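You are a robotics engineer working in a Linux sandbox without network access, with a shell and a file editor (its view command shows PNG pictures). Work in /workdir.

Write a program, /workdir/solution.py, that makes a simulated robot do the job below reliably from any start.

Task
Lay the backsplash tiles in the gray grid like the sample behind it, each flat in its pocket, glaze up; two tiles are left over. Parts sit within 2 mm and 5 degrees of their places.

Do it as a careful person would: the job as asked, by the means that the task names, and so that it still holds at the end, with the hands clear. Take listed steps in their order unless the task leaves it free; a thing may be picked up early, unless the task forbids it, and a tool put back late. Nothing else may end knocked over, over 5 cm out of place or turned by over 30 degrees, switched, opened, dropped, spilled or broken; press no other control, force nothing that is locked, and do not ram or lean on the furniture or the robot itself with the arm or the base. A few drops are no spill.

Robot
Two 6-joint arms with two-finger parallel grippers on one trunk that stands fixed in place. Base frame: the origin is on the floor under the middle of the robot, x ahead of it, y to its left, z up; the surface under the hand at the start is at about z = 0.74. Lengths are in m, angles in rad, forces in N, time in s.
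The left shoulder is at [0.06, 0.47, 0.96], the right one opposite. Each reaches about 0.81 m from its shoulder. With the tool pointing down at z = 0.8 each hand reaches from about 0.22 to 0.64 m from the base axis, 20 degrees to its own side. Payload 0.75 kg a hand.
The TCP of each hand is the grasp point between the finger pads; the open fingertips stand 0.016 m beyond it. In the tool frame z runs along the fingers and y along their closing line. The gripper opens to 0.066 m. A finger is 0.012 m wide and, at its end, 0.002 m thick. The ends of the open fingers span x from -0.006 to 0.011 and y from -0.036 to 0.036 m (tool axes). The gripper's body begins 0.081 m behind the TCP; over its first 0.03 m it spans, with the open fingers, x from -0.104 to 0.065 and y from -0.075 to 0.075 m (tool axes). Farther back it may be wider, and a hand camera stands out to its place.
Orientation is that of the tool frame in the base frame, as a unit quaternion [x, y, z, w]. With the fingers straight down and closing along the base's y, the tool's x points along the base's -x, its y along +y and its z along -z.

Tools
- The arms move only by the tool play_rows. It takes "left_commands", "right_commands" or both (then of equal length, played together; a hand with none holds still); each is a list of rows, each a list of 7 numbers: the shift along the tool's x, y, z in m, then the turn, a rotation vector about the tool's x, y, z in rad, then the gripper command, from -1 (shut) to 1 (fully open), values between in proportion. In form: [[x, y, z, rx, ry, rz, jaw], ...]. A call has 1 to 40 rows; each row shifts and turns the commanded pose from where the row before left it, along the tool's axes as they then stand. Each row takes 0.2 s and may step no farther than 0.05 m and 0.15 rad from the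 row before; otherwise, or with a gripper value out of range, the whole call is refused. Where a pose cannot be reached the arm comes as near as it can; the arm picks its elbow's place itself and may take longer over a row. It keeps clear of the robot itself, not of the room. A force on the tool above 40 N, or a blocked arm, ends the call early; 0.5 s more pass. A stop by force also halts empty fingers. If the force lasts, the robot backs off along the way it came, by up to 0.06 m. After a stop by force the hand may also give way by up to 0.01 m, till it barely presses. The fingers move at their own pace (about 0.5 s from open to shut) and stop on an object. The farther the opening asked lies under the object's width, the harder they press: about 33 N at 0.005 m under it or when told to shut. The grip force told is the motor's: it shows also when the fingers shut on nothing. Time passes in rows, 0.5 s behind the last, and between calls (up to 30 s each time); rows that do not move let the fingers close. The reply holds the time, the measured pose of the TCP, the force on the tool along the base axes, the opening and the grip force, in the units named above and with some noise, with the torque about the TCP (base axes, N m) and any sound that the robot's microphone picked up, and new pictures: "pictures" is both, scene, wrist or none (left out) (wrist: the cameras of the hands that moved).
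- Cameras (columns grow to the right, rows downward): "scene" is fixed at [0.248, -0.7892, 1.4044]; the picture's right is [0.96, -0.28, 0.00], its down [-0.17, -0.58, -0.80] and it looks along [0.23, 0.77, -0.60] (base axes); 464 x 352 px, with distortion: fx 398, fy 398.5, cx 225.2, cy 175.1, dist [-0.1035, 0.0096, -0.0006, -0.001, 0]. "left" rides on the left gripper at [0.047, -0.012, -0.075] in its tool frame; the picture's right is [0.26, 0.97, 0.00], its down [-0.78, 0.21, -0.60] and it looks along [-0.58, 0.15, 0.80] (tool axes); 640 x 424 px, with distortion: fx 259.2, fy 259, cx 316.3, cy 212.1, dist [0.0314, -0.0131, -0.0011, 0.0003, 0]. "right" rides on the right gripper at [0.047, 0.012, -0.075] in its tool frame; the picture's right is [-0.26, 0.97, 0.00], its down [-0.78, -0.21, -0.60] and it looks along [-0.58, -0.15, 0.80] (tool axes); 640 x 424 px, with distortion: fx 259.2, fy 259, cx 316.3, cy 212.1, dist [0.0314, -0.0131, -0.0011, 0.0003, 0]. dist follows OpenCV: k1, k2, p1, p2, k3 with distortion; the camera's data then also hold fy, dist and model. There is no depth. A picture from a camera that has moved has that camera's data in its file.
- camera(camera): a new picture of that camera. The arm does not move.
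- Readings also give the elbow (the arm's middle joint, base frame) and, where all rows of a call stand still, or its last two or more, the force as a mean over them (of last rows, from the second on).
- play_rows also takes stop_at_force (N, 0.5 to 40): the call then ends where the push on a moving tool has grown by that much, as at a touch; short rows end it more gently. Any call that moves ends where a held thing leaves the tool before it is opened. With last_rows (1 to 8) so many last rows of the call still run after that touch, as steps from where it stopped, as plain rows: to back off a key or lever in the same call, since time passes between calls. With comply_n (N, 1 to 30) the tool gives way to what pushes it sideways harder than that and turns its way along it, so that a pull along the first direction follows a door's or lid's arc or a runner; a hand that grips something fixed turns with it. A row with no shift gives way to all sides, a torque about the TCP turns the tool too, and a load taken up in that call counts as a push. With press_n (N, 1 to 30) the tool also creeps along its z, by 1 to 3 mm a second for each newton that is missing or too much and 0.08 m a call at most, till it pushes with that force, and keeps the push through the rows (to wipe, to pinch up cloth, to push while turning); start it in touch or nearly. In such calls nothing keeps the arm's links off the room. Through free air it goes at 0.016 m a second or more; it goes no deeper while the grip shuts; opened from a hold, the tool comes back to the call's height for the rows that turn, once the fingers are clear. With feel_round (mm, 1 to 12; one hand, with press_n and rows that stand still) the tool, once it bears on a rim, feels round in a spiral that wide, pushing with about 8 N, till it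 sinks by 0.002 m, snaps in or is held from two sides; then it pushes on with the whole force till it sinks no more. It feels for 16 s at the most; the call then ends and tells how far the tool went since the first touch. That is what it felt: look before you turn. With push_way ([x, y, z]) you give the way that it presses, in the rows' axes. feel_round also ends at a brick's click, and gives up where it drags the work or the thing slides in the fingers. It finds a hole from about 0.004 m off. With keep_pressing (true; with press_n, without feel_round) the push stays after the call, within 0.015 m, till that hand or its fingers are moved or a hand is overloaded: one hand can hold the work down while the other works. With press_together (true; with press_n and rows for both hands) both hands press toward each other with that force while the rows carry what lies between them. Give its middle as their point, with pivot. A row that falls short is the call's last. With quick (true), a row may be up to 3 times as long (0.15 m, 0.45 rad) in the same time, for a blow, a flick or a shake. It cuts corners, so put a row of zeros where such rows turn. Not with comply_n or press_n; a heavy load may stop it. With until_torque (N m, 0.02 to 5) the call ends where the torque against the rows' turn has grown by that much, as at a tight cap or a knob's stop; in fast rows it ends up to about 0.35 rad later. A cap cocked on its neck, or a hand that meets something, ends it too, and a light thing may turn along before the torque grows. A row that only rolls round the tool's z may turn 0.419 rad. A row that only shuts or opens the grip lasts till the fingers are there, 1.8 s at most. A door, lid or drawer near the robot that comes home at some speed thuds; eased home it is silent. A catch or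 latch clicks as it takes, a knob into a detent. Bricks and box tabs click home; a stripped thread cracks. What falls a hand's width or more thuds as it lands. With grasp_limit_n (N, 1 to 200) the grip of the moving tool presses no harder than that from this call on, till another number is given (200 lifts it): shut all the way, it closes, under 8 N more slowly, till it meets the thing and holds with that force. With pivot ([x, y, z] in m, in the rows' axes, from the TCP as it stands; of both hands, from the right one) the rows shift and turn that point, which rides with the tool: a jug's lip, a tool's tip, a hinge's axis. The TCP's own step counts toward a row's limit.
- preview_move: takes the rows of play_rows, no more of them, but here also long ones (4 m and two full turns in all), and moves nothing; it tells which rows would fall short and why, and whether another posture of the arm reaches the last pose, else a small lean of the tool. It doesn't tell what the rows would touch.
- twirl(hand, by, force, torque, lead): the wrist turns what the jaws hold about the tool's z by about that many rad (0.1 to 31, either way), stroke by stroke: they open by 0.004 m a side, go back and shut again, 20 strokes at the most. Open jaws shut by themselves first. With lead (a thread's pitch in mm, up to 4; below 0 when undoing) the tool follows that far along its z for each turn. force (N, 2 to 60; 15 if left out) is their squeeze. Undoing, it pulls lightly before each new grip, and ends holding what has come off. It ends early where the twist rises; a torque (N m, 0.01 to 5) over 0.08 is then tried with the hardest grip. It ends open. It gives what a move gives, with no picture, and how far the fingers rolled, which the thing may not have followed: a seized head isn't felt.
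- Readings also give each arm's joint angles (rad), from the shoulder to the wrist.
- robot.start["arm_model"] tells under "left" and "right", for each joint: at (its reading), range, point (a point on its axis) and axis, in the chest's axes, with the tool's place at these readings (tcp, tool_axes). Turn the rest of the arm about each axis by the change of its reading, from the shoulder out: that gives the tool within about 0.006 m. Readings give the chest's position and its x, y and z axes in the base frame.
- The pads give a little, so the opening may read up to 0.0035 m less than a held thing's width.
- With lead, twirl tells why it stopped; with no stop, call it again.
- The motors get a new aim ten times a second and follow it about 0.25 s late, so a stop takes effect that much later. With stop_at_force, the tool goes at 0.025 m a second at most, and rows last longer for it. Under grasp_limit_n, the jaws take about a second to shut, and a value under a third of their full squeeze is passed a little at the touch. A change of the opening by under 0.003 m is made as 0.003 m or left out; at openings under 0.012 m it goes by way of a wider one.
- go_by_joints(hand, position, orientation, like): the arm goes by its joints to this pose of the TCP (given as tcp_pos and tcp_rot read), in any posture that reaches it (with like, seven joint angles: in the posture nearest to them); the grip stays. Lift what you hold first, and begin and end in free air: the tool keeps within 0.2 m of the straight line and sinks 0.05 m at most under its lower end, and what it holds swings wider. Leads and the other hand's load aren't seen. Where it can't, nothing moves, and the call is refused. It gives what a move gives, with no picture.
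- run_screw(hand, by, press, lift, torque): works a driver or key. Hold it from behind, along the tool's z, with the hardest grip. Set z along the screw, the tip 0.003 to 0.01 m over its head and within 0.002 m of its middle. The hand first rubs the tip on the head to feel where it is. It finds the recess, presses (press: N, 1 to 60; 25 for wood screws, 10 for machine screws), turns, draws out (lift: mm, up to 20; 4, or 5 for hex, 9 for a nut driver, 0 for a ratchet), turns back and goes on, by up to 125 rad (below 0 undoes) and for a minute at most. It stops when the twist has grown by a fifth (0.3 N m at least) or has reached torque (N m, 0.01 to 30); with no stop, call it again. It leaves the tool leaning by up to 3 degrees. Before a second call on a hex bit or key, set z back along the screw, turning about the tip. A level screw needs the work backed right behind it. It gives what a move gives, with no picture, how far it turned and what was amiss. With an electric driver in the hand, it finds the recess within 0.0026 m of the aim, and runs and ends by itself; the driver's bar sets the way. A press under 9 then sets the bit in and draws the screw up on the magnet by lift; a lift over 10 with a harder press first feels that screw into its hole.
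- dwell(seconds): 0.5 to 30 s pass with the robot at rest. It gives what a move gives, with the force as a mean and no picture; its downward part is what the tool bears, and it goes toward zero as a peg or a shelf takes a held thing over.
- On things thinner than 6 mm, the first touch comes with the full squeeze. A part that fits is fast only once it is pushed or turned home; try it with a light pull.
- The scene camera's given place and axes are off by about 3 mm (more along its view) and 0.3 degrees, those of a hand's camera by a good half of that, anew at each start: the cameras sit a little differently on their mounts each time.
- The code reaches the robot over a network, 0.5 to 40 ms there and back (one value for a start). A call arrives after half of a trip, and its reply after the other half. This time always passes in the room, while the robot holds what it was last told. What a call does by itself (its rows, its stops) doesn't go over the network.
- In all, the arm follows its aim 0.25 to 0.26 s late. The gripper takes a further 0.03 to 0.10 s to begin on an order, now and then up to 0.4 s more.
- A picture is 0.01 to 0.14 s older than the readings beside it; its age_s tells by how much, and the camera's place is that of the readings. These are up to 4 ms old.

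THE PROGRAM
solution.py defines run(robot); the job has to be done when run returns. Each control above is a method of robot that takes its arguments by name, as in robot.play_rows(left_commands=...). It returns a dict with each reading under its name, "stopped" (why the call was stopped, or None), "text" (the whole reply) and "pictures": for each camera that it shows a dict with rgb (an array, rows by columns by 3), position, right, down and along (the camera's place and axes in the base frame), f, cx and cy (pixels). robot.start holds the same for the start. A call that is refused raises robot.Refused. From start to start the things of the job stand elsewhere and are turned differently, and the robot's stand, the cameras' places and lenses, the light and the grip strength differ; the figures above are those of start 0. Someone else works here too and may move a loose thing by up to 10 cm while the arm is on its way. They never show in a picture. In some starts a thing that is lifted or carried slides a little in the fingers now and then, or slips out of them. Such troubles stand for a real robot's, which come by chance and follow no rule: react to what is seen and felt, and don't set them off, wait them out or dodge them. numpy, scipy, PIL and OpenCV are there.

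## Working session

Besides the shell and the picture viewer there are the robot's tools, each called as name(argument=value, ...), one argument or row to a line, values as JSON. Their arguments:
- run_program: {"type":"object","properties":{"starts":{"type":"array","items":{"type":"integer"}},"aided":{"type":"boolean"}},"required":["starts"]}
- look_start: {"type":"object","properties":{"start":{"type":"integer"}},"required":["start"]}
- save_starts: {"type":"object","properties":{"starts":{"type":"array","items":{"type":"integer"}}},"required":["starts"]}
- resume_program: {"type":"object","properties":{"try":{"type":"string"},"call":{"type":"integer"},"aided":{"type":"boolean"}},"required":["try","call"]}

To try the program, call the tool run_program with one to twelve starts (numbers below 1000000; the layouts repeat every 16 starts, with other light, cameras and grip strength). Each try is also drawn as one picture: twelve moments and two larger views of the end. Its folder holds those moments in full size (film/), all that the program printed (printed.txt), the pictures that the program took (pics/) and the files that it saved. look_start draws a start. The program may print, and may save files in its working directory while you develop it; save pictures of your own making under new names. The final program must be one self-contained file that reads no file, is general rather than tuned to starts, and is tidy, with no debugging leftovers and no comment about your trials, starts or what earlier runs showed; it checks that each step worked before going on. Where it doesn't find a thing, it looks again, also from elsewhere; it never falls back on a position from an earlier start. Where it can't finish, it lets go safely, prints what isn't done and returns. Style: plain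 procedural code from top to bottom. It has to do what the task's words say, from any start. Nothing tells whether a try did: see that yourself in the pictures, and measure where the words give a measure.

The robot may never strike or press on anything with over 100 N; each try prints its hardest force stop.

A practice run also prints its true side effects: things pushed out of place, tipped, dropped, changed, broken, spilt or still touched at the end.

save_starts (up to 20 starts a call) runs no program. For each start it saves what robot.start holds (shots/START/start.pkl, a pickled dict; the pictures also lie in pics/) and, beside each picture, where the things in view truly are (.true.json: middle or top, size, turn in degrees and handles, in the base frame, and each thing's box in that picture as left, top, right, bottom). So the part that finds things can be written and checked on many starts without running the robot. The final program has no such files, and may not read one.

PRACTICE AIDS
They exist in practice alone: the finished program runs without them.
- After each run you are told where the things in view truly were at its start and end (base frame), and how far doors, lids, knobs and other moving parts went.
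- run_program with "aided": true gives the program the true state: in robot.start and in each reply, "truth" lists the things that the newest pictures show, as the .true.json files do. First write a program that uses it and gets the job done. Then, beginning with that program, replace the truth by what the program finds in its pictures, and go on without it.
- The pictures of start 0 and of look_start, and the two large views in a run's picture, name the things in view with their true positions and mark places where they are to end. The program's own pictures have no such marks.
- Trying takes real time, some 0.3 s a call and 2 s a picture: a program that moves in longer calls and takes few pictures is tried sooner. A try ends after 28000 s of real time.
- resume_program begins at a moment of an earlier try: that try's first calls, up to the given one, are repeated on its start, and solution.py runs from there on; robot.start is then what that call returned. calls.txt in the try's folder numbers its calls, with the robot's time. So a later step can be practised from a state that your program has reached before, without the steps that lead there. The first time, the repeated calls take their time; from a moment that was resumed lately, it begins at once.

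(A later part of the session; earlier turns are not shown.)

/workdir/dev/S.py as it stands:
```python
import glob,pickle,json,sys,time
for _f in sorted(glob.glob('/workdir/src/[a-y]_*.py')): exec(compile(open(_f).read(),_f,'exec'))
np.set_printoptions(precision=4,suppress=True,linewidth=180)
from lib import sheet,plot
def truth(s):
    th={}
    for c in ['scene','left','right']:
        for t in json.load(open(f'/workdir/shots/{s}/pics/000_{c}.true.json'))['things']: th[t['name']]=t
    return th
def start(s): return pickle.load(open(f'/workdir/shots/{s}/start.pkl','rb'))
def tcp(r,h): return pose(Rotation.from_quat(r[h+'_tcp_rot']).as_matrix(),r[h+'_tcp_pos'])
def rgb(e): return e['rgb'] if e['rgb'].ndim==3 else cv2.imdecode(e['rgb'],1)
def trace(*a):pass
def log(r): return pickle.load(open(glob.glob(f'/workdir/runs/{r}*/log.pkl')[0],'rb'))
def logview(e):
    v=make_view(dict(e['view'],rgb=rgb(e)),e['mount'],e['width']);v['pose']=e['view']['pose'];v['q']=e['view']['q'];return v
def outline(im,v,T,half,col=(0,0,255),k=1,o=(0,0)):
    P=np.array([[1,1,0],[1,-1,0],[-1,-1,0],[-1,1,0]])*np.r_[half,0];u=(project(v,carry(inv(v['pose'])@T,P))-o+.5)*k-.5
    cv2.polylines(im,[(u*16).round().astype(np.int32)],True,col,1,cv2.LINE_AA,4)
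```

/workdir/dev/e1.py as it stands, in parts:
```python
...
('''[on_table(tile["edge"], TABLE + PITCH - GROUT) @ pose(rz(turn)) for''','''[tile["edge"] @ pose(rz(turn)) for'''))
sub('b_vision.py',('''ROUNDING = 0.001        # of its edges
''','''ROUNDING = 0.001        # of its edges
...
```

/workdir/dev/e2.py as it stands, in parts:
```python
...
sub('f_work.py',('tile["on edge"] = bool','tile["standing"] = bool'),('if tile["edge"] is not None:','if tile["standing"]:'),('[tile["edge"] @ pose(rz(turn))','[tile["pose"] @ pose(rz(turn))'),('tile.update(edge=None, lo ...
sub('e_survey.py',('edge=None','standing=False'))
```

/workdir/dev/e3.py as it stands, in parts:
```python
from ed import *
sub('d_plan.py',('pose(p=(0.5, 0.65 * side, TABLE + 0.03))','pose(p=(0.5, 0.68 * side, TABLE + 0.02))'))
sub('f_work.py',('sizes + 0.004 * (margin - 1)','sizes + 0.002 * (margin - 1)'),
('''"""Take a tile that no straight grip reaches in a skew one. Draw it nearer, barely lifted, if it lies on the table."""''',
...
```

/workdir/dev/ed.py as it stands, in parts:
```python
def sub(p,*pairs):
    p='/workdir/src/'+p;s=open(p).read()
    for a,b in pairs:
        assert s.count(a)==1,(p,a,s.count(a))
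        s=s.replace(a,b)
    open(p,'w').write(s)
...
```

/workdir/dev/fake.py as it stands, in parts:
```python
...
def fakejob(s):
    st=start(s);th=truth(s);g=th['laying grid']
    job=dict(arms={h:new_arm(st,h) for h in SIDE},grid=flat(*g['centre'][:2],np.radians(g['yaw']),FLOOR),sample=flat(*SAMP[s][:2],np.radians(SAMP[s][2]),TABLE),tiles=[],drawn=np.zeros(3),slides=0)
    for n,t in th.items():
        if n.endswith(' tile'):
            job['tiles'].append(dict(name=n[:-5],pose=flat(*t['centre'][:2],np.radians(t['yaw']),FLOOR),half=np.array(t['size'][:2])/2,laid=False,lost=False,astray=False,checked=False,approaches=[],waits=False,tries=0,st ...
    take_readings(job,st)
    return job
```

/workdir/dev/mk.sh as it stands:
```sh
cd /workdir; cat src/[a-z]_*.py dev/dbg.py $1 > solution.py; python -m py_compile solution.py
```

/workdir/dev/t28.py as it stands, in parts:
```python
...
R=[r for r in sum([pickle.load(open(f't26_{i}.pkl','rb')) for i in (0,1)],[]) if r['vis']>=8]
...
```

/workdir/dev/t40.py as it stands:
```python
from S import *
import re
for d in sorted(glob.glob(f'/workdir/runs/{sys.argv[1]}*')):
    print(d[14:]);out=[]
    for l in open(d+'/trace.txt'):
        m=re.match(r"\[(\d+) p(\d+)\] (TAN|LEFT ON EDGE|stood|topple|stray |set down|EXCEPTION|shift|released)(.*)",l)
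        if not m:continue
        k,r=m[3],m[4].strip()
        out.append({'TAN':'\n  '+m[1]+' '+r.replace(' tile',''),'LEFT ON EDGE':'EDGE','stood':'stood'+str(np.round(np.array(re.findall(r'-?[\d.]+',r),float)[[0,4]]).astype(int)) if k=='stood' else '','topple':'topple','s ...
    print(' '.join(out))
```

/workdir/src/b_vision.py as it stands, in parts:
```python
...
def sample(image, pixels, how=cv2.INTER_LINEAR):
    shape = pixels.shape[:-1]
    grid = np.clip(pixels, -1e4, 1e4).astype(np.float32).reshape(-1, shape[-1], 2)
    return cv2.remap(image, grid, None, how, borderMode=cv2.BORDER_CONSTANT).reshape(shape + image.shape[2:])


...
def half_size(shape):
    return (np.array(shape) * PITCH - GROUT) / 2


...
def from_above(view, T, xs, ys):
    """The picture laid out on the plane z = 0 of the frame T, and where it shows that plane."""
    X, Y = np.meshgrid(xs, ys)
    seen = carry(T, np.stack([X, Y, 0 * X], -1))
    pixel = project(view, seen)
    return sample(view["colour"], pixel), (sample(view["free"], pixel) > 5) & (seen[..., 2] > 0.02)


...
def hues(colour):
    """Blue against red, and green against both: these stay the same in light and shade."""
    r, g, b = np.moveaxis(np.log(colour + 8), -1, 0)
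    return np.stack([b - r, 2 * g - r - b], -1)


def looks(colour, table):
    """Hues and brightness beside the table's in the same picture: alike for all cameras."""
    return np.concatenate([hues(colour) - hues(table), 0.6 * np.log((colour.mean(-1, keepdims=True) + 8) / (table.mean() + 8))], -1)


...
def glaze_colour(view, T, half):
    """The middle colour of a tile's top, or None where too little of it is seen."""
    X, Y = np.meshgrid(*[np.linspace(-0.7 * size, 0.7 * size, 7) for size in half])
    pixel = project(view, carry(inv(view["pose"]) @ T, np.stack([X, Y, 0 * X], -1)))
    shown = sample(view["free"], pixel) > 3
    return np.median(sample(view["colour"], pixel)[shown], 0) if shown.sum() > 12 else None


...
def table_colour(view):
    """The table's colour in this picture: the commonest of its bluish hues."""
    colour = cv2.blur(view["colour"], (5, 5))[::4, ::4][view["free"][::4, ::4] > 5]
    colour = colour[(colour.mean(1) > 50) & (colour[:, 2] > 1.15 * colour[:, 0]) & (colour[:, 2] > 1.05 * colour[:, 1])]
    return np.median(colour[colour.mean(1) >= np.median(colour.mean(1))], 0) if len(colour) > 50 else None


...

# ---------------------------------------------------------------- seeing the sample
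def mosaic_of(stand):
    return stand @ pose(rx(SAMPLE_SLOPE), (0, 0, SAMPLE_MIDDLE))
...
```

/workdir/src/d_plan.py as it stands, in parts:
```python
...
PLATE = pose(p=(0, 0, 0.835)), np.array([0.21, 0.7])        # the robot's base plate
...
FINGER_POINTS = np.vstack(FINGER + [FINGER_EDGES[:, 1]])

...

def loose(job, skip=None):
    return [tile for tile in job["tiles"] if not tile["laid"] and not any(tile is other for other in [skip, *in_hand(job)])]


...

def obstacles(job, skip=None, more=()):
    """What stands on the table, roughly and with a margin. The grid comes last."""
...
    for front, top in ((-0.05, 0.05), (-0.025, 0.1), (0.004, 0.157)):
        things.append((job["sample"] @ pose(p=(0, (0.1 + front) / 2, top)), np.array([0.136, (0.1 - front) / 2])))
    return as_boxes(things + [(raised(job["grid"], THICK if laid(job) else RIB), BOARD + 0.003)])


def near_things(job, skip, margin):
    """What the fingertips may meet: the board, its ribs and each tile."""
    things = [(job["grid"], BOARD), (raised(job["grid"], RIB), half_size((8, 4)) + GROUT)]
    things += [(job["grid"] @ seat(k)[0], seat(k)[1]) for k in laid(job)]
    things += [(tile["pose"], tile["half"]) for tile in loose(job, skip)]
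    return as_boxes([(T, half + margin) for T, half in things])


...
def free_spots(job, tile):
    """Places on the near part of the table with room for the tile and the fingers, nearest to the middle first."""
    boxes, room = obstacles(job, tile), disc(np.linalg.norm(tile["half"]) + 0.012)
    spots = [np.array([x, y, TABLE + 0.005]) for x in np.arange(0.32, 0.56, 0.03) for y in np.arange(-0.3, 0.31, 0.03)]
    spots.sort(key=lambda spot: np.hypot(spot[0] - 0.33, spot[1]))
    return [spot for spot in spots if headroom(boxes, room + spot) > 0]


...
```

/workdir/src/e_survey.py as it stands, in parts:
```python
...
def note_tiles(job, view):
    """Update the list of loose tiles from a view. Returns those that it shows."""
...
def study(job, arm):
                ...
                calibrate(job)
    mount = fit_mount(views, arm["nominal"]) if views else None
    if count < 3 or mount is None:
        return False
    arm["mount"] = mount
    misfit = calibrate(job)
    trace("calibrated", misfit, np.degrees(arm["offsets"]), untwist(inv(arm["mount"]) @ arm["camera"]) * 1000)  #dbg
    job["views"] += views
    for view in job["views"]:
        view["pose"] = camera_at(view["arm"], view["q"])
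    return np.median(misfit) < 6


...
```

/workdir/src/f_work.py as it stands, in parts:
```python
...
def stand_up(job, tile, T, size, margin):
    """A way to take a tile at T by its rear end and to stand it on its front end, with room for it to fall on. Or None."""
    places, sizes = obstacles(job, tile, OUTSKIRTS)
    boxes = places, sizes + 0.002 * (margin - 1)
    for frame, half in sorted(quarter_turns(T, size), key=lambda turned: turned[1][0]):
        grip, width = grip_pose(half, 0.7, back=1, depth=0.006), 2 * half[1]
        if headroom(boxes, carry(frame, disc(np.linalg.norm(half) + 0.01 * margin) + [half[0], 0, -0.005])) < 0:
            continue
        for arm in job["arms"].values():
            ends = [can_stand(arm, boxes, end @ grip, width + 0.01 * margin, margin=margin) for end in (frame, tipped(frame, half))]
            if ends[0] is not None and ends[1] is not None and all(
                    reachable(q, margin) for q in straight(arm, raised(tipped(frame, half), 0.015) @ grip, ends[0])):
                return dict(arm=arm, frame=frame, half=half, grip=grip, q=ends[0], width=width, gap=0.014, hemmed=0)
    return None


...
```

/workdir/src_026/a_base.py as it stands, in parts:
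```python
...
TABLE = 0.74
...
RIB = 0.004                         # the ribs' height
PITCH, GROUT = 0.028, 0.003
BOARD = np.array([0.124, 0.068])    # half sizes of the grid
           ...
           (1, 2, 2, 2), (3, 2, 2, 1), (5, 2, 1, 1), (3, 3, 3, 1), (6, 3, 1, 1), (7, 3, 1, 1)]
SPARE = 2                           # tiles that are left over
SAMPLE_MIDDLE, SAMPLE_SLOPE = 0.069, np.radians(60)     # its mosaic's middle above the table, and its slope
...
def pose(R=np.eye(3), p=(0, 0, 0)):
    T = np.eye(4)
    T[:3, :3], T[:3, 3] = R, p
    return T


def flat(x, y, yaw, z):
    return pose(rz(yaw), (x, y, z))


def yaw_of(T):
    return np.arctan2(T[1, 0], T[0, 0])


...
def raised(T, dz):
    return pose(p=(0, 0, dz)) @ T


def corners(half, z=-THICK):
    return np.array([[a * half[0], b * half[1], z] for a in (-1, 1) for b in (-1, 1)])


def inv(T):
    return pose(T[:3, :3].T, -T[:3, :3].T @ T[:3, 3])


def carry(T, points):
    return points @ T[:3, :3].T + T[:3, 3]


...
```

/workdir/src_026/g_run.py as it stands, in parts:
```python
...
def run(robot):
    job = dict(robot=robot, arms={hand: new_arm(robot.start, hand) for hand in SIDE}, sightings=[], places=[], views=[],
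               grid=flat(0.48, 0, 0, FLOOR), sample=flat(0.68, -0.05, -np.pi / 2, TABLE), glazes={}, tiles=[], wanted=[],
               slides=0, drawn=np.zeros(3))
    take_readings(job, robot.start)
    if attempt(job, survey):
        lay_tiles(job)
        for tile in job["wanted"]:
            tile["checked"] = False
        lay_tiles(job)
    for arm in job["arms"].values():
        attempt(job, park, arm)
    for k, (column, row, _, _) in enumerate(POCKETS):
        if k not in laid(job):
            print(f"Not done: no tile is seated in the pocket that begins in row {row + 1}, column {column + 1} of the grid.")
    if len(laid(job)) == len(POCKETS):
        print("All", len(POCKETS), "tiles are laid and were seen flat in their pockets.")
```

```bash
cd /workdir/dev; python t40.py 028 | cut -c1-160 | awk '/^028/{print;next}{printf "%s |", $0} END{print ""}' | sed 's/  */ /g' | fold -w 4000
```

```text
028_start104
 | 87 small yellow 0 [-0.04 0.33] put | 119 small yellow 0 [0.13 0.33] stood[1 1] topple | 165 small yellow 180 [0.76 0.33] stood[0 0] topple | 208 small yellow 0 [-0.01 0.33] put | 237 short brown 0 [0.13 0.3 ] put | 270 short brown 0 [0.12 0.3 ] stood[ 1 10] topple | 320 short brown 180 [0.7 0.3] stood[1 6] topple | 366 short brown 0 [0.11 0.3 ] LAID | 433 small cream 0 [0. 0.09] put | 465 small cream 0 [0.01 0.09] stood[1 5] topple | 514 small cream 180 [-0.3 0.07] put | 548 short white 0 [-0.01 0.12] put | 576 short white 0 [-0.01 0.12] stood[1 3] topple | 618 short white 180 [0.17 0.12] put | 645 short white 179 [0.17 0.12] stood[1 6] topple | 688 short white 0 [0.01 0.12] LAID | 737 large cream 0 [0.05 0.12] put | 769 large cream 0 [0.03 0.12] stood[ 1 -4] topple | 812 large cream 180 [0.18 0.12] put | 845 large cream 179 [0.18 0.12] | 882 large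 cream 180 [0.19 0.12] stood[ 1 12] topple | 925 large cream 0 [0.07 0.13] LAID LAID LAID |028_start111
 | 81 small teal 0 [-0.16 0.4 ] put | 108 small teal 0 [-0.07 0.4 ] stood[1 6] EDGE stray:yes 90 topple | 158 small teal 0 [-0.15 0.4 ] put | 186 square white 0 [0.01 0.13] | 195 small cream 0 [-0. 0.09] | 206 short black 0 [-0.01 0.27] put | 236 short black 0 [0.01 0.27] stood[ 0 11] topple | 280 short black 180 [0.48 0.27] stood[1 4] topple | 321 short black 0 [0.06 0.27] LAID | 400 short white 0 [0.02 0.13] put | 427 short white 0 [-0.01 0.13] stood[1 1] topple | 469 short white 180 [0.17 0.13] stood[ 0 -2] topple | 510 short white 0 [-0.01 0.13] put | 539 small teal 0 [-0.13 0.4 ] stood[ 1 -5] topple | 581 small teal 180 [0.69 0.4 ] stood[ 1 -4] topple | 623 small teal 0 [-0.1 0.4] LAID LAID | 712 square white 0 [0.01 0.13] shift put | 740 square white 0 [0.01 0.13] put | 772 square white 0 [0.03 0.13] stood[1 1] topple | 819 square white 180 [0.22 0.13] stood[ 1 -3] topple | 863 square white 0 [0.02 0.15] LAID | 916 small cream 0 [0.01 0.09] put | 943 small cream 0 [-0.01 0.09] stood[ 1 -7] topple | 987 small cream 180 [0.13 0.07] put | 1019 small cream 180 [0.1 0.09] stood[0 0] topple | 1063 small cream 0 [0.02 0.09] put LAID |028_start37
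 | 77 short brown 0 [0.09 0.34] put | 104 short brown 0 [0.11 0.34] stood[0 6] topple | 146 short brown 180 [0.68 0.34] stood[ 0 -1] topple | 188 short brown 0 [0.11 0.34] LAID | 230 long brown 0 [-0.14 0.17] | 241 small cream 0 [0.01 0.07] put | 270 small cream 0 [0.03 0.07] stood[0 4] EDGE stray:yes 90 topple | 321 small cream 0 [0.02 0.07] put | 353 short white 0 [0.01 0.1 ] | 362 large cream 0 [0.01 0.07] | 373 small cream 0 [0.02 0.07] stood[ 1 -2] topple | 414 small cream 180 [0.1 0.07] stood[ 0 -1] topple | 456 small cream 0 [0.02 0.07] put LAID | 523 long brown 0 [-0.19 0.17] shift | 557 long brown 0 [-0.18 0.17] shift stray:yes 0 | 592 long brown 0 [-0.19 0.17] shift put | 619 short white 0 [-0.09 0.1 ] shift | 632 short white 0 [0. 0.1] shift | 656 short white 0 [0.01 0.1 ] shift put | 696 short white 0 [0.04 0.1 ] | 721 large cream 0 [0.01 0.07] shift put | 752 large cream 0 [0.01 0.07] shift put | 787 large cream 0 [0. 0.07] shift put | 823 long brown 0 [-0.31 0.17] shift put | 851 long brown 0 [-0.3 0.17] shift put | 881 long brown 0 [-0.29 0.17] shift put | 910 long brown 0 [-0.28 0.17] shift put | 940 short white 0 [0.01 0.1 ] put | 967 short white 0 [0.02 0.1 ] stood[ 1 -9] EDGE stray:yes 90 | 1004 short white 90 [-0.3 0.1] put put | 1042 large cream 0 [0.01 0.07] shift put | 1076 large cream 0 [0.01 0.07] shift put | 1112 large cream 0 [0. 0.07] shift put | 1147 large cream 0 [0. 0.07] shift put | 1184 long brown 0 [-0.31 0.17] shift put | 1212 long brown 0 [-0.29 0.17] shift put | 1239 long brown 0 [-0.3 0.17] shift put | 1266 long brown 0 [-0.29 0.17] shift put | 1297 short white 90 [-0.32 0.1 ] put put | 1337 short white 90 [-0.31 0.1 ] put put | 1378 short white 90 [-0.31 0.1 ] put put | 1419 short white 90 [-0.31 0.1 ] put put | 1456 large cream 0 [0.01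 0.07] shift put | 1491 large cream 0 [0. 0.07] shift put | 1524 large cream 0 [0. 0.07] shift put | 1562 large cream 0 [0. 0.07] shift put | 1597 long brown 0 [-0.31 0.17] shift put | 1624 long brown 0 [-0.29 0.17] shift put | 1651 long brown 0 [-0.3 0.17] shift put | 1679 long brown 0 [-0.29 0.17] shift put | 1709 short white 90 [-0.33 0.1 ] put put | 1748 short white 90 [-0.31 0.1 ] put put | 1791 short white 90 [-0.31 0.1 ] put put | 1832 short white 90 [-0.31 0.1 ] put put | 1871 large cream 0 [0.01 0.07] shift put | 1904 large cream 0 [0.01 0.07] shift put | 1939 large cream 0 [0. 0.07] shift put | 1975 large cream 0 [0.01 0.07] shift put | 2013 long brown 0 [-0.3 0.17] shift put | 2041 long brown 0 [-0.29 0.17] shift put | 2069 long brown 0 [-0.29 0.17] shift put | 2099 long brown 0 [-0.29 0.17] shift put | 2129 short white 90 [-0.32 0.1 ] put put | 2168 short white 90 [-0.31 0.1 ] put put | 2208 short white 90 [-0.31 0.1 ] put put | 2250 short white 90 [-0.31 0.1 ] put put | 2290 large cream 0 [0.01 0.07] shift put | 2325 large cream 0 [0. 0.07] shift put | 2361 large cream 0 [0.01 0.07] shift put | 2396 large cream 0 [0.01 0.07] shift put stray:no 0 stray:no 0 stray:no 0 stray:no 0 stray:no 0 stray:no 0 stray:no 0 stray:no 0 |028_start43
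 | 88 small yellow 0 [1.26 0.45] | 97 short brown 0 [0.06 0.32] stood[0 6] topple | 138 short brown 180 [0.67 0.32] | 147 square white 0 [0.01 0.11] | 156 small cream 0 [-0.01 0.08] | 168 short white 0 [0.02 0.12] put | 195 short white 0 [0.02 0.12] stood[1 4] topple | 239 short white 180 [0.21 0.12] stood[ 1 -2] topple | 281 short white 0 [0.01 0.15] LAID | 336 small yellow 0 [0. 0.45] shift put | 366 small yellow 0 [-0.08 0.45] shift put | 395 small yellow 0 [-0.08 0.45] shift put | 427 short brown 180 [0.68 0.32] put | 457 short brown 180 [0.69 0.32] stood[ 0 -1] topple | 497 short brown 0 [0.08 0.32] LAID | 553 square white 0 [0.02 0.11] shift put | 588 square white 0 [0.02 0.11] shift put | 622 square white 0 [-0. 0.11] shift put | 652 small cream 0 [0.01 0.08] put | 681 small cream 0 [0.01 0.08] stood[0 7] EDGE stray:yes 90 | 717 small cream 90 [-0.07 0.08] stray:yes 90 | 738 small cream 90 [0.12 0.08] stray:yes 90 topple | 773 small cream 0 [0.03 0.08] put | 805 small yellow 0 [-0.11 0.45] shift put | 837 small yellow 0 [-0.07 0.45] shift put | 866 small yellow 0 [-0.08 0.45] shift put | 896 small yellow 0 [-0.09 0.45] shift put | 928 square white 0 [0.03 0.11] shift put | 962 square white 0 [0.01 0.11] shift put | 995 square white 0 [0.01 0.11] shift put | 1029 square white 0 [0.03 0.11] shift put | 1058 small cream 0 [0.01 0.08] stood[-1 -1] topple | 1097 small cream 180 [0.13 0.07] stood[0 4] topple | 1139 small cream 0 [0.02 0.09] LAID | 1193 small yellow 0 [-0.09 0.45] put | 1219 small yellow 0 [0.03 0.45] stood[-1 3] topple | 1258 small yellow 180 [0.86 0.45] stood[0 7] topple | 1299 small yellow 0 [0.04 0.45] LAID | 1349 square white 0 [-0.01 0.11] shift put | 1378 square white 0 [0.01 0.11] shift put | 1409 square white 0 [-0.01 0.11] shift put | 1442 square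 white 0 [-0.01 0.11] shift put | 1477 square white 0 [-0.01 0.11] shift put | 1508 square white 0 [0. 0.11] shift put | 1537 square white 0 [-0.01 0.11] shift put | 1566 square white 0 [0.01 0.11] shift put | 1599 square white 0 [-0.01 0.11] shift put | 1634 square white 0 [-0.01 0.11] shift put | 1665 square white 0 [0.01 0.11] shift put | 1694 square white 0 [-0. 0.11] shift put |
```

View /workdir/runs/028_start37/film.png

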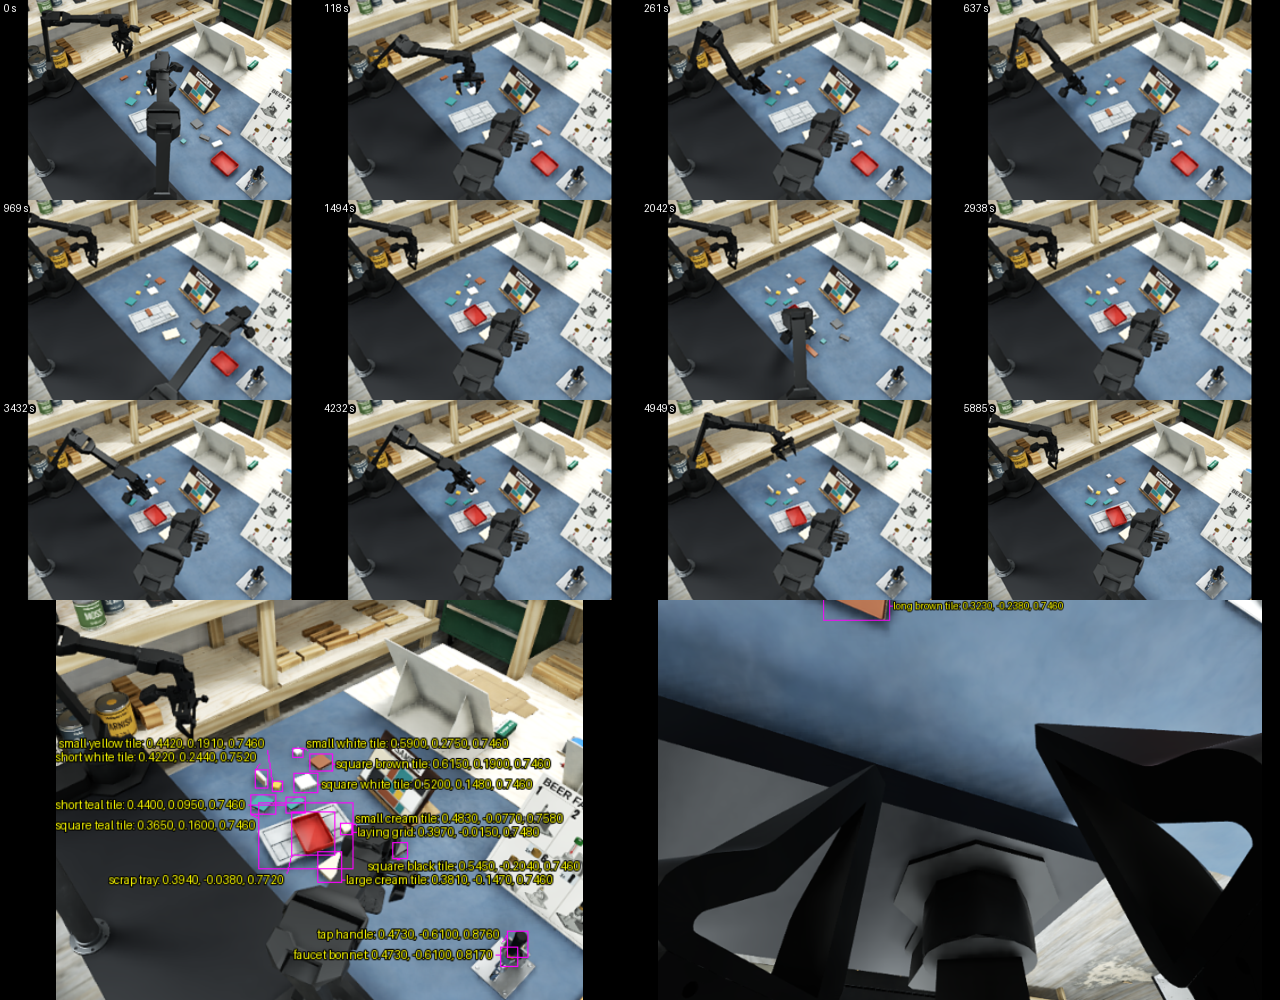

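```bash
cd /workdir/dev; awk -F'[][ ]' '$2>=520 && $2<=700' ../runs/028_start37/trace.txt | grep -v "travel\|near \|settled\|tan " | cut -c1-190; python - <<'E'
from S import *
L=log('028_start37');p=None
for i,e in enumerate(L):
    t=e['truth'].get('scrap tray');u=e['truth']['short white tile'];w=e['truth']['long brown tile']
    c=(t and t['centre'],u['centre'],w['centre'])
    if c!=p and 500<int(e['tag'])<740:print(i,e['tag'],e['fn'][:2],c)
    p=c
E
```

```text
[523 p116] TAN long brown tile 0 [-0.19  0.17]
[523 p116] face 0.01 0
[523 p116] shift right 0.5029767822749548 0.014
[526 p117] first True 1.0 [1. 1. 1. 1.] [-1.24 -0.9   2.32  0.01  0.64 -3.56]
[528 p118] second 0.95 [1.   1.   1.   0.85] [-0.97 -0.87  2.8   0.2  -2.29 -2.34]
[534 p118] down 0.014 [  0.72   0.99   0.33   5.31 -12.16   7.82]
[536 p118] shut 0.0237 20.5 [  0.26   1.44  -0.38   7.13 -10.65   6.52]
[537 p118] dragged 0.0237 [-0.04  0.01  0.  ]
[557 p124] TAN long brown tile 0 [-0.18  0.17]
[557 p124] face 0.01 0
[557 p124] shift right 0.18287665449107135 0.014
[560 p125] first True 1.0 [0.86 0.85 1.   1.  ] [ 0.27 -0.81  2.15 -1.18  1.82 -1.3 ]
[562 p126] second 0.99 [0.93 0.92 1.   0.96] [ 0.21 -0.86  2.25 -2.39  5.02  2.66]
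[569 p126] down 0.014 [ 0.65 -0.82  1.48 -4.54 -6.71 -1.55]
[571 p126] shut 0.0237 20.9 [ 0.16 -1.37  1.23 -5.8  -5.17 -1.79]
[572 p126] dragged 0.0237 [-0.04 -0.01  0.  ]
[583 p129] seat 9 3 0.0 [0. 0. 0. 0.] 0.0 [0. 0. 0. 0.] [0. 0. 1. 0. 0. 0.] 9 ('TRUE', array([ 199.6, -236.7,  -12. ]), (18.0), 0)
[583 p129] stray? 1.0 [1. 1. 1. 1.] 0.13 [ 215.22 -276.23    3.12    9.35   -3.27 1896.56]
[583 p129] stray? 1.0 [1. 1. 1. 1.] 0.13 [ 215.22 -276.23    3.14    9.51   -2.89 1896.56]
[583 p129] stray? 1.0 [1. 1. 1. 1.] 0.13 [ 215.22 -276.23    3.12    9.3    -3.44 1896.47]
[583 p129] stray? 1.0 [1. 1. 1. 1.] 0.13 [ 215.23 -276.22    3.2    10.29   -1.24 1896.47]
[583 p129] stray? 0.37 [1.   0.1  0.1  0.33] 0.53 [ 197.74 -311.38    2.22  102.27  -31.56  317.62]
[583 p129] stray? 0.38 [1.   0.13 0.1  0.33] 0.53 [ 197.75 -311.34    2.32  108.88  -31.6   316.79]
[583 p129] stray? 1.0 [1. 1. 1. 1.] 0.13 [ 215.23 -276.22    3.2    10.71   -0.9  1896.36]
[583 p129] stray? 0.37 [1.   0.08 0.14 0.33] 0.53 [ 197.8  -311.4     2.21  110.55  -35.38  319.05]
[583 p129] stray? 0.38 [0.57 0.   0.33 0.23] 0.45 [ 167.36 -438.58    6.77 -142.1    70.54  332.75]
[583 p129] stray? 0.31 [0.24 0.36 0.1  0.03] 0.49 [ 366.13 -345.63    6.69  313.72  169.69 1917.77]
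[583 p129] stray? 0.36 [0.52 0.   0.48 0.21] 0.39 [ 171.88 -434.27    5.46 -396.   -281.49  523.28]
[583 p129] stray? 0.55 [0.62 0.   0.33 0.62] 0.42 [ 190.69 -404.65    9.64  -81.58  -38.24 1804.61]
[583 p129] stray [ 215.23 -276.22    3.2    10.29   -1.24 1896.47] ('TRUE', array([ 213.6, -278.7,   -0. ]), -1257, 0)
[592 p132] TAN long brown tile 0 [-0.19  0.17]
[592 p132] face 0.01 0
[592 p132] shift right 0.16007221562581445 0.014
[595 p133] first False 1.0 [1. 1. 1. 1.] [-0.02 -0.3  -0.85 -9.03  2.98 -2.53]
[597 p134] second 0.99 [1.   1.   1.   0.96] [ -0.03  -0.3   -0.82 -16.66   4.94   1.13]
[599 p134] down 0.014 [  0.48  -2.36   0.48 -16.87   3.84   0.27]
[601 p134] shut 0.0237 21.2 [  0.    -1.91  -0.09 -15.42   7.04  -3.96]
[604 p135] held 0.97 [1.   0.77 1.   0.54] [ 0.   -0.05 -0.37  0.11 -0.39  4.31]
[608 p135] set down [  2.19  -2.65  -0.95 -14.11  -4.94  12.56]
[619 p138] TAN short white tile 0 [-0.09  0.1 ]
[619 p138] face 0.01 0
[619 p138] shift right 0.13889168441122063 0.014
[623 p139] first True 1.0 [1. 1. 1. 1.] [-21.8  -11.36   2.4    0.47  -0.45 -31.97]
[632 p142] TAN short white tile 0 [0.  0.1]
[632 p142] face 0.01 0
[632 p142] shift right 0.1364619418257932 0.014
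[636 p143] first True 1.0 [1. 1. 1. 1.] [ 0.2  -0.15  1.93  0.96 -0.75  0.79]
[638 p144] second 1.0 [1. 1. 1. 1.] [-0.09  0.34  1.16  0.54 -2.9  -3.26]
[647 p144] down 0.014 [-2.95 -1.23 -2.93  0.66  5.24 -6.32]
[656 p147] TAN short white tile 0 [0.01 0.1 ]
[656 p147] face 0.01 0
[656 p147] shift right 0.13646184257399888 0.014
[659 p148] first True 1.0 [1. 1. 1. 1.] [-0.07  5.21  2.04  0.87 -0.62 61.51]
[661 p149] second 1.0 [1. 1. 1. 1.] [-0.08  5.4   1.84  0.51 -2.48 60.77]
[662 p149] down 0.014 [ 0.76  1.04 -0.32  5.49 -6.46 -0.86]
[664 p149] shut 0.0264 21.0 [ 0.44 -0.02 -0.47  0.62 -7.24  2.02]
[667 p150] held 0.77 [1.  0.6 1.  0.3] [ 0.1   1.34  0.76  1.31  0.65 -2.77]
[671 p150] set down [  0.01  -4.43  -7.06   3.9   15.08 -11.53]
[696 p156] TAN short white tile 0 [0.04 0.1 ]
[696 p156] face 0.01 0
[699 p157] first False 0.79 [0.5  1.   1.   0.57] [ 0.66  1.02  0.85  0.09  0.71 -1.13]
118 542 ['look_from', 'near_views'] ([0.47, -0.46, 0.751], [0.531, -0.36, 0.746], [0.586, -0.319, 0.746])
126 577 ['look_from', 'near_views'] ([0.47, -0.46, 0.751], [0.509, -0.364, 0.746], [0.548, -0.329, 0.746])
134 604 ['set_down', 'empty_hand'] ([0.47, -0.46, 0.751], [0.507, -0.364, 0.746], [0.326, -0.239, 0.787])
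135 613 ['look_from', 'near_views'] ([0.47, -0.46, 0.751], [0.507, -0.364, 0.746], [0.321, -0.241, 0.746])
143 638 ['sight_tile', 'take'] ([0.47, -0.447, 0.751], [0.507, -0.364, 0.746], [0.321, -0.241, 0.746])
144 650 ['look_from', 'near_views'] ([0.474, -0.442, 0.751], [0.509, -0.359, 0.746], [0.321, -0.241, 0.746])
149 667 ['set_down', 'empty_hand'] ([0.445, 0.025, 0.798], [0.436, 0.098, 0.793], [0.321, -0.241, 0.746])
150 677 ['look_from', 'near_views'] ([0.446, 0.025, 0.772], [0.435, 0.098, 0.746], [0.321, -0.241, 0.746])
157 701 ['sight_tile', 'take'] ([0.415, 0.049, 0.773], [0.435, 0.098, 0.746], [0.321, -0.241, 0.746])
158 713 ['look_from', 'near_views'] ([0.394, -0.028, 0.773], [0.442, 0.091, 0.746], [0.321, -0.241, 0.746])
```

```bash
cd /workdir/dev; cat > t47.py <<'E'
from S import *
def rect(t):
    T=flat(*t['centre'][:2],np.radians(t['yaw']),0);h=np.array(t['size'][:2])/2
    s=np.linspace(-1,1,15);P=np.array([[a*h[0],b*h[1],0] for a in s for b in(-1,1)]+[[a*h[0],b*h[1],0] for b in s for a in(-1,1)])
    return carry(T,P)[:,:2]
rows=[]
for d in sorted(glob.glob('/workdir/runs/02[0-5]*')):
    try:L=pickle.load(open(d+'/log.pkl','rb'))
    except Exception as e:continue
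    tr=[e['truth']['scrap tray'] for e in L if 'scrap tray' in e['truth']]
    if not tr:continue
    mv=np.linalg.norm(np.array(tr[-1]['centre'])-tr[0]['centre']);R=rect(tr[0]);best={}
    for e in L[::3]:
        for k,t in e['truth'].items():
            if k.endswith('tile') and t['centre'][2]<.75:
                g=np.linalg.norm(rect(t)[:,None]-R[None],axis=2).min();best[k]=min(best.get(k,9),g)
    k=min(best,key=best.get);rows.append((best[k],d[14:],k,mv))
rows.sort()
for r in rows[:14]:print(round(r[0]*1000),r[1],r[2],round(r[3]*1000))
print(len(rows),[(r[1],round(r[3]*1000)) for r in rows if r[3]>0.001])
E
python t47.py
```

```text
26 020_start20 short white tile 0
26 023_start36 short white tile 0
26 024_start52 short white tile 0
26 025_start52 short white tile 0
26 025_start68 short white tile 0
30 020_start22 small teal tile 0
32 021_start24 short white tile 0
32 023_start40 short white tile 0
32 024_start56 short white tile 0
33 022_start44 long brown tile 0
34 021_start28 long brown tile 0
36 020_start21 short white tile 0
36 022_start37 short white tile 0
36 024_start53 short white tile 0
50 []
```

```bash
cd /workdir/dev; cat > t48.py <<'E'
from S import *
for d in sorted(glob.glob('/workdir/runs/02[45]*')):
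    L=pickle.load(open(d+'/log.pkl','rb'));th={}
    for e in L[:40]:th={**e['truth'],**th}
    o={}
    for e in L[:40]:
        if 'study' not in e['fn'] or e['hand']!='right':continue
        v=logview(e);tb=table_colour(v)
        if tb is None:continue
        for k in('scrap tray','long brown tile'):
            if k not in th:continue
            t=th[k];c=glaze_colour(v,flat(*t['centre'][:2],np.radians(t['yaw']),.75),np.array(t['size'][:2])/2)
            if c is not None:o.setdefault(k,[]).append(looks(c,tb))
    print(d[14:],*[(len(a),np.median(a,0).round(2),np.min(a,0).round(2)[1],np.max(a,0).round(2)[1]) for a in o.values()])
E
python t48.py | sed 's/np.float32//g;s/array//g;s/, dtype=float32//g'
```

```text
024_start43 (4, ([-1.29, -0.84, -0.06]), (-0.91), (-0.64)) (3, ([-0.97, -0.11,  0.04]), (-0.15), (-0.11))
024_start45 (4, ([-1.28, -0.84, -0.08]), (-1.01), (-0.6)) (3, ([-0.92, -0.11,  0.01]), (-0.11), (-0.11))
024_start47 (7, ([-1.08, -0.13, -0.03]), (-0.17), (0.05)) (4, ([-1.29, -0.84, -0.06]), (-0.94), (-0.7))
024_start48 (2, ([-1.02, -0.72, -0.05]), (-0.79), (-0.64)) (3, ([-0.84, -0.13,  0.  ]), (-0.15), (-0.12))
024_start49 (4, ([-1.34, -0.91, -0.09]), (-0.99), (-0.69)) (3, ([-1.02, -0.13, -0.04]), (-0.14), (-0.12))
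024_start50 (4, ([-1.27, -0.82, -0.04]), (-0.96), (-0.6)) (4, ([-0.92, -0.15,  0.03]), (-0.15), (-0.13))
024_start51 (1, ([-1.34, -0.95, -0.17]), (-0.95), (-0.95)) (3, ([-1.01, -0.13,  0.03]), (-0.15), (-0.13))
024_start52 (1, ([-1.13, -0.71, -0.08]), (-0.71), (-0.71)) (3, ([-0.82, -0.06,  0.03]), (-0.06), (-0.04))
024_start53 (4, ([-1.27, -0.83, -0.06]), (-0.91), (-0.58)) (5, ([-0.98, -0.14,  0.02]), (-0.19), (-0.12))
024_start54 (4, ([-1.  , -0.7 , -0.04]), (-0.88), (-0.54)) (4, ([-0.77, -0.13,  0.01]), (-0.13), (-0.12))
024_start55 (4, ([-1.23, -0.83, -0.06]), (-0.9), (-0.74)) (5, ([-0.91, -0.08, -0.03]), (-0.15), (-0.07))
024_start56 (5, ([-0.97, -0.14,  0.03]), (-0.17), (-0.12)) (2, ([-1.22, -0.82, -0.03]), (-0.94), (-0.7))
025_start52 (1, ([-1.15, -0.73, -0.09]), (-0.73), (-0.73)) (3, ([-0.84, -0.06,  0.02]), (-0.07), (-0.04))
025_start64 (4, ([-1.02, -0.12,  0.03]), (-0.15), (-0.1)) (2, ([-1.18, -0.72, -0.01]), (-0.78), (-0.67))
025_start68 (1, ([-1.21, -0.78, -0.07]), (-0.78), (-0.78)) (3, ([-0.88, -0.11,  0.02]), (-0.14), (-0.11))
025_start71 (4, ([-1.26, -0.87, -0.11]), (-0.99), (-0.8)) (5, ([-0.92, -0.11,  0.  ]), (-0.17), (-0.1))
025_start74 (2, ([-1.12, -0.74, -0.05]), (-0.84), (-0.64)) (3, ([-0.8 , -0.13,  0.04]), (-0.14), (-0.11))
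025_start78 (5, ([-0.88, -0.14,  0.03]), (-0.15), (-0.11)) (3, ([-1.35, -0.89, -0.09]), (-1.09), (-0.76))
025_start90 (2, ([-1.01, -0.7 , -0.05]), (-0.84), (-0.57)) (3, ([-0.7 , -0.15,  0.04]), (-0.17), (-0.11))
025_start94 (5, ([-0.71, -0.1 ,  0.02]), (-0.11), (-0.09)) (3, ([-1.17, -0.79, -0.1 ]), (-0.9), (-0.62))
```

```bash
cd /workdir/dev; cat > e4.py <<'E'
from ed import *
sub('b_vision.py',('''# ---------------------------------------------------------------- seeing the sample
''','''def find_trays(views, cell=0.002):
    """The red trays that stand beside the work: the poses of their rims, and their half sizes."""
    xs, ys, red, other = np.arange(0.25, 0.8, cell), np.arange(-0.7, 0.7, cell), 0, 0
    for view in views:
        colour, shown = from_above(view, inv(view["pose"]) @ pose(p=(0, 0, TRAY_RIM)), xs, ys)
        table = table_colour(view)
        like = table is not None and (hues(colour) - hues(table) < [-0.5, -0.35]).all(2)
        red, other = red + (shown & like), other + (shown & np.logical_not(like))
    outlines = cv2.findContours(np.uint8(np.atleast_2d(red > 2 * other)), cv2.RETR_EXTERNAL, cv2.CHAIN_APPROX_NONE)[0]
    return [(flat(xs[0] + column * cell, ys[0] + row * cell, np.radians(angle), TRAY_RIM), np.array(sizes) * cell / 2)
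            for (column, row), sizes, angle in map(cv2.minAreaRect, outlines) if min(sizes) * cell > 0.03]


# ---------------------------------------------------------------- seeing the sample
'''))
sub('a_base.py',('''SPARE = 2 ''','''TRAY_RIM = TABLE + 0.022            # of the scrap tray beside the work
SPARE = 2 '''))
sub('d_plan.py',('''OUTSKIRTS = [(pose(p=(0.5, 0.68 * side, TABLE + 0.02)), np.array([0.5, 0.3])) for side in (-1, 1)]      # where other work may lie
''',''),('skip=None, more=()','skip=None'),
('''things = [PLATE, *more] + [(tile["pose"], tile["half"] + 0.003) for tile in loose(job, skip)]''','''things = [PLATE, *job["trays"]] + [(tile["pose"], tile["half"] + 0.003) for tile in loose(job, skip)]'''),
('''the board, its ribs and each tile."""
    things = [(job["grid"], BOARD), (raised(job["grid"], RIB), half_size((8, 4)) + GROUT)]''','''the board, its ribs, each tile and the tray."""
    things = [(job["grid"], BOARD), (raised(job["grid"], RIB), half_size((8, 4)) + GROUT), *job["trays"]]'''))
sub('f_work.py',('obstacles(job, tile, OUTSKIRTS)','obstacles(job, tile)'))
sub('e_survey.py',('''    for view in job["views"]:
        note_tiles(job, view)
''','''    job["trays"] = find_trays(job["views"])
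    trace("trays", [(T[:2, 3], round(np.degrees(yaw_of(T))), half) for T, half in job["trays"]])  #dbg
    for view in job["views"]:
        note_tiles(job, view)
'''))
sub('g_run.py',('''slides=0, drawn''','''trays=[], slides=0, drawn'''))
E
python e4.py; sed -i 's/tiles=\[\],drawn/tiles=[],trays=[],drawn/' fake.py; cat > t49.py <<'E'
from S import *
for d in sorted(glob.glob('/workdir/runs/02[45]*')):
    L=pickle.load(open(d+'/log.pkl','rb'));th={}
    for e in L[:40]:th={**e['truth'],**th}
    V=[logview(e) for e in L[:50] if 'study' in e['fn']]
    t0=time.time();tr=find_trays(V);t=th.get('scrap tray');c=np.array(t['centre'][:2])
    print(d[14:],len(V),round(time.time()-t0,1),[(np.r_[P.min(0)-c+[.0425,.055],P.max(0)-c-[.0425,.055]]*1000).round() for P in (carry(T,corners(h))[:,:2] for T,h in tr)])
E
python t49.py | sed 's/np.float32//g;s/array//g;s/, dtype=float32//g'
```

```text
024_start43 18 0.8 [([-4.,  1., -3.,  5.])]
024_start45 18 0.7 [([3., 1., 4., 1.])]
024_start47 18 0.6 [([  1., -18.,   9.,   1.])]
024_start48 19 0.7 [([-5.,  1., -0.,  5.])]
024_start49 18 0.5 [([7., 1., 8., 3.])]
024_start50 18 0.5 [([4., 1., 4., 5.])]
024_start51 19 0.5 [([2., 5., 2., 9.])]
024_start52 20 0.5 [([ -2., -11.,  -0.,  13.])]
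024_start53 17 0.6 [([-9., -1., -6.,  5.])]
024_start54 18 0.6 [([ 0., -9.,  3., -1.])]
024_start55 18 0.6 [([  2., -13.,   4.,  -7.])]
024_start56 20 0.7 [([  1., -15.,   4.,  -5.])]
025_start52 20 0.8 [([  0., -11.,   2.,  11.])]
025_start64 20 0.7 [([-7., -1., -7.,  7.])]
025_start68 20 0.7 [([ -2., -12.,   2.,  14.])]
025_start71 19 0.7 [([  4., -15.,   6.,  -7.])]
025_start74 18 0.6 [([-7., -5., -7.,  3.])]
025_start78 22 0.9 [([ 3., -7.,  2., -3.])]
025_start90 18 0.6 [([-10.,   1.,  -8.,   7.])]
025_start94 21 0.6 [([ 3., -9.,  2., -3.])]
```

```bash
cd /workdir; sh dev/mk.sh; python -c "import ast;ast.parse(open('solution.py').read())"; cat dev/end.py; du -sh runs; df -h . | tail -1
```

```text
# end state of aided runs from the last truths in the log
from S import *
NAMES=['large cream','short brown','square teal','short black','square white','short white','square black','short teal','small yellow','long brown','small teal','small cream']
def tpose(t): return flat(*t['centre'][:2],np.radians(t['yaw']),t['centre'][2])
for d in sorted(sum([glob.glob(f'/workdir/runs/{r}*') for r in sys.argv[1:]],[])):
    L=pickle.load(open(d+'/log.pkl','rb'));th=L[-1]['truth'];G=tpose(th['laying grid']);bad=[]
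    for k,n in enumerate(NAMES):
        t=th[n+' tile'];o=(inv(G@seat(k)[0])@tpose(t))[:3,3]+[0,0,.002]
        if abs(o[:2]).max()>.002 or abs(o[2])>.0005 or t.get('tilt',0)>1:bad.append((n,(o*1000).round(1),t.get('tilt')))
    g0=next(e['truth']['laying grid'] for e in L if 'laying grid' in e['truth'])
    T=open(d+'/trace.txt').read()
    print(d[14:],bad or 'ok','grid moved',round(1000*np.linalg.norm(np.subtract(g0['centre'],th['laying grid']['centre']))),{w:T.count(w) for w in('blocked','] nudge ','] stray ','] shift','pinched','grid searched','unsettled','EXCEPTION') if w in T})
13G	runs
/dev/vda        252G   15G   67G  18% /
```

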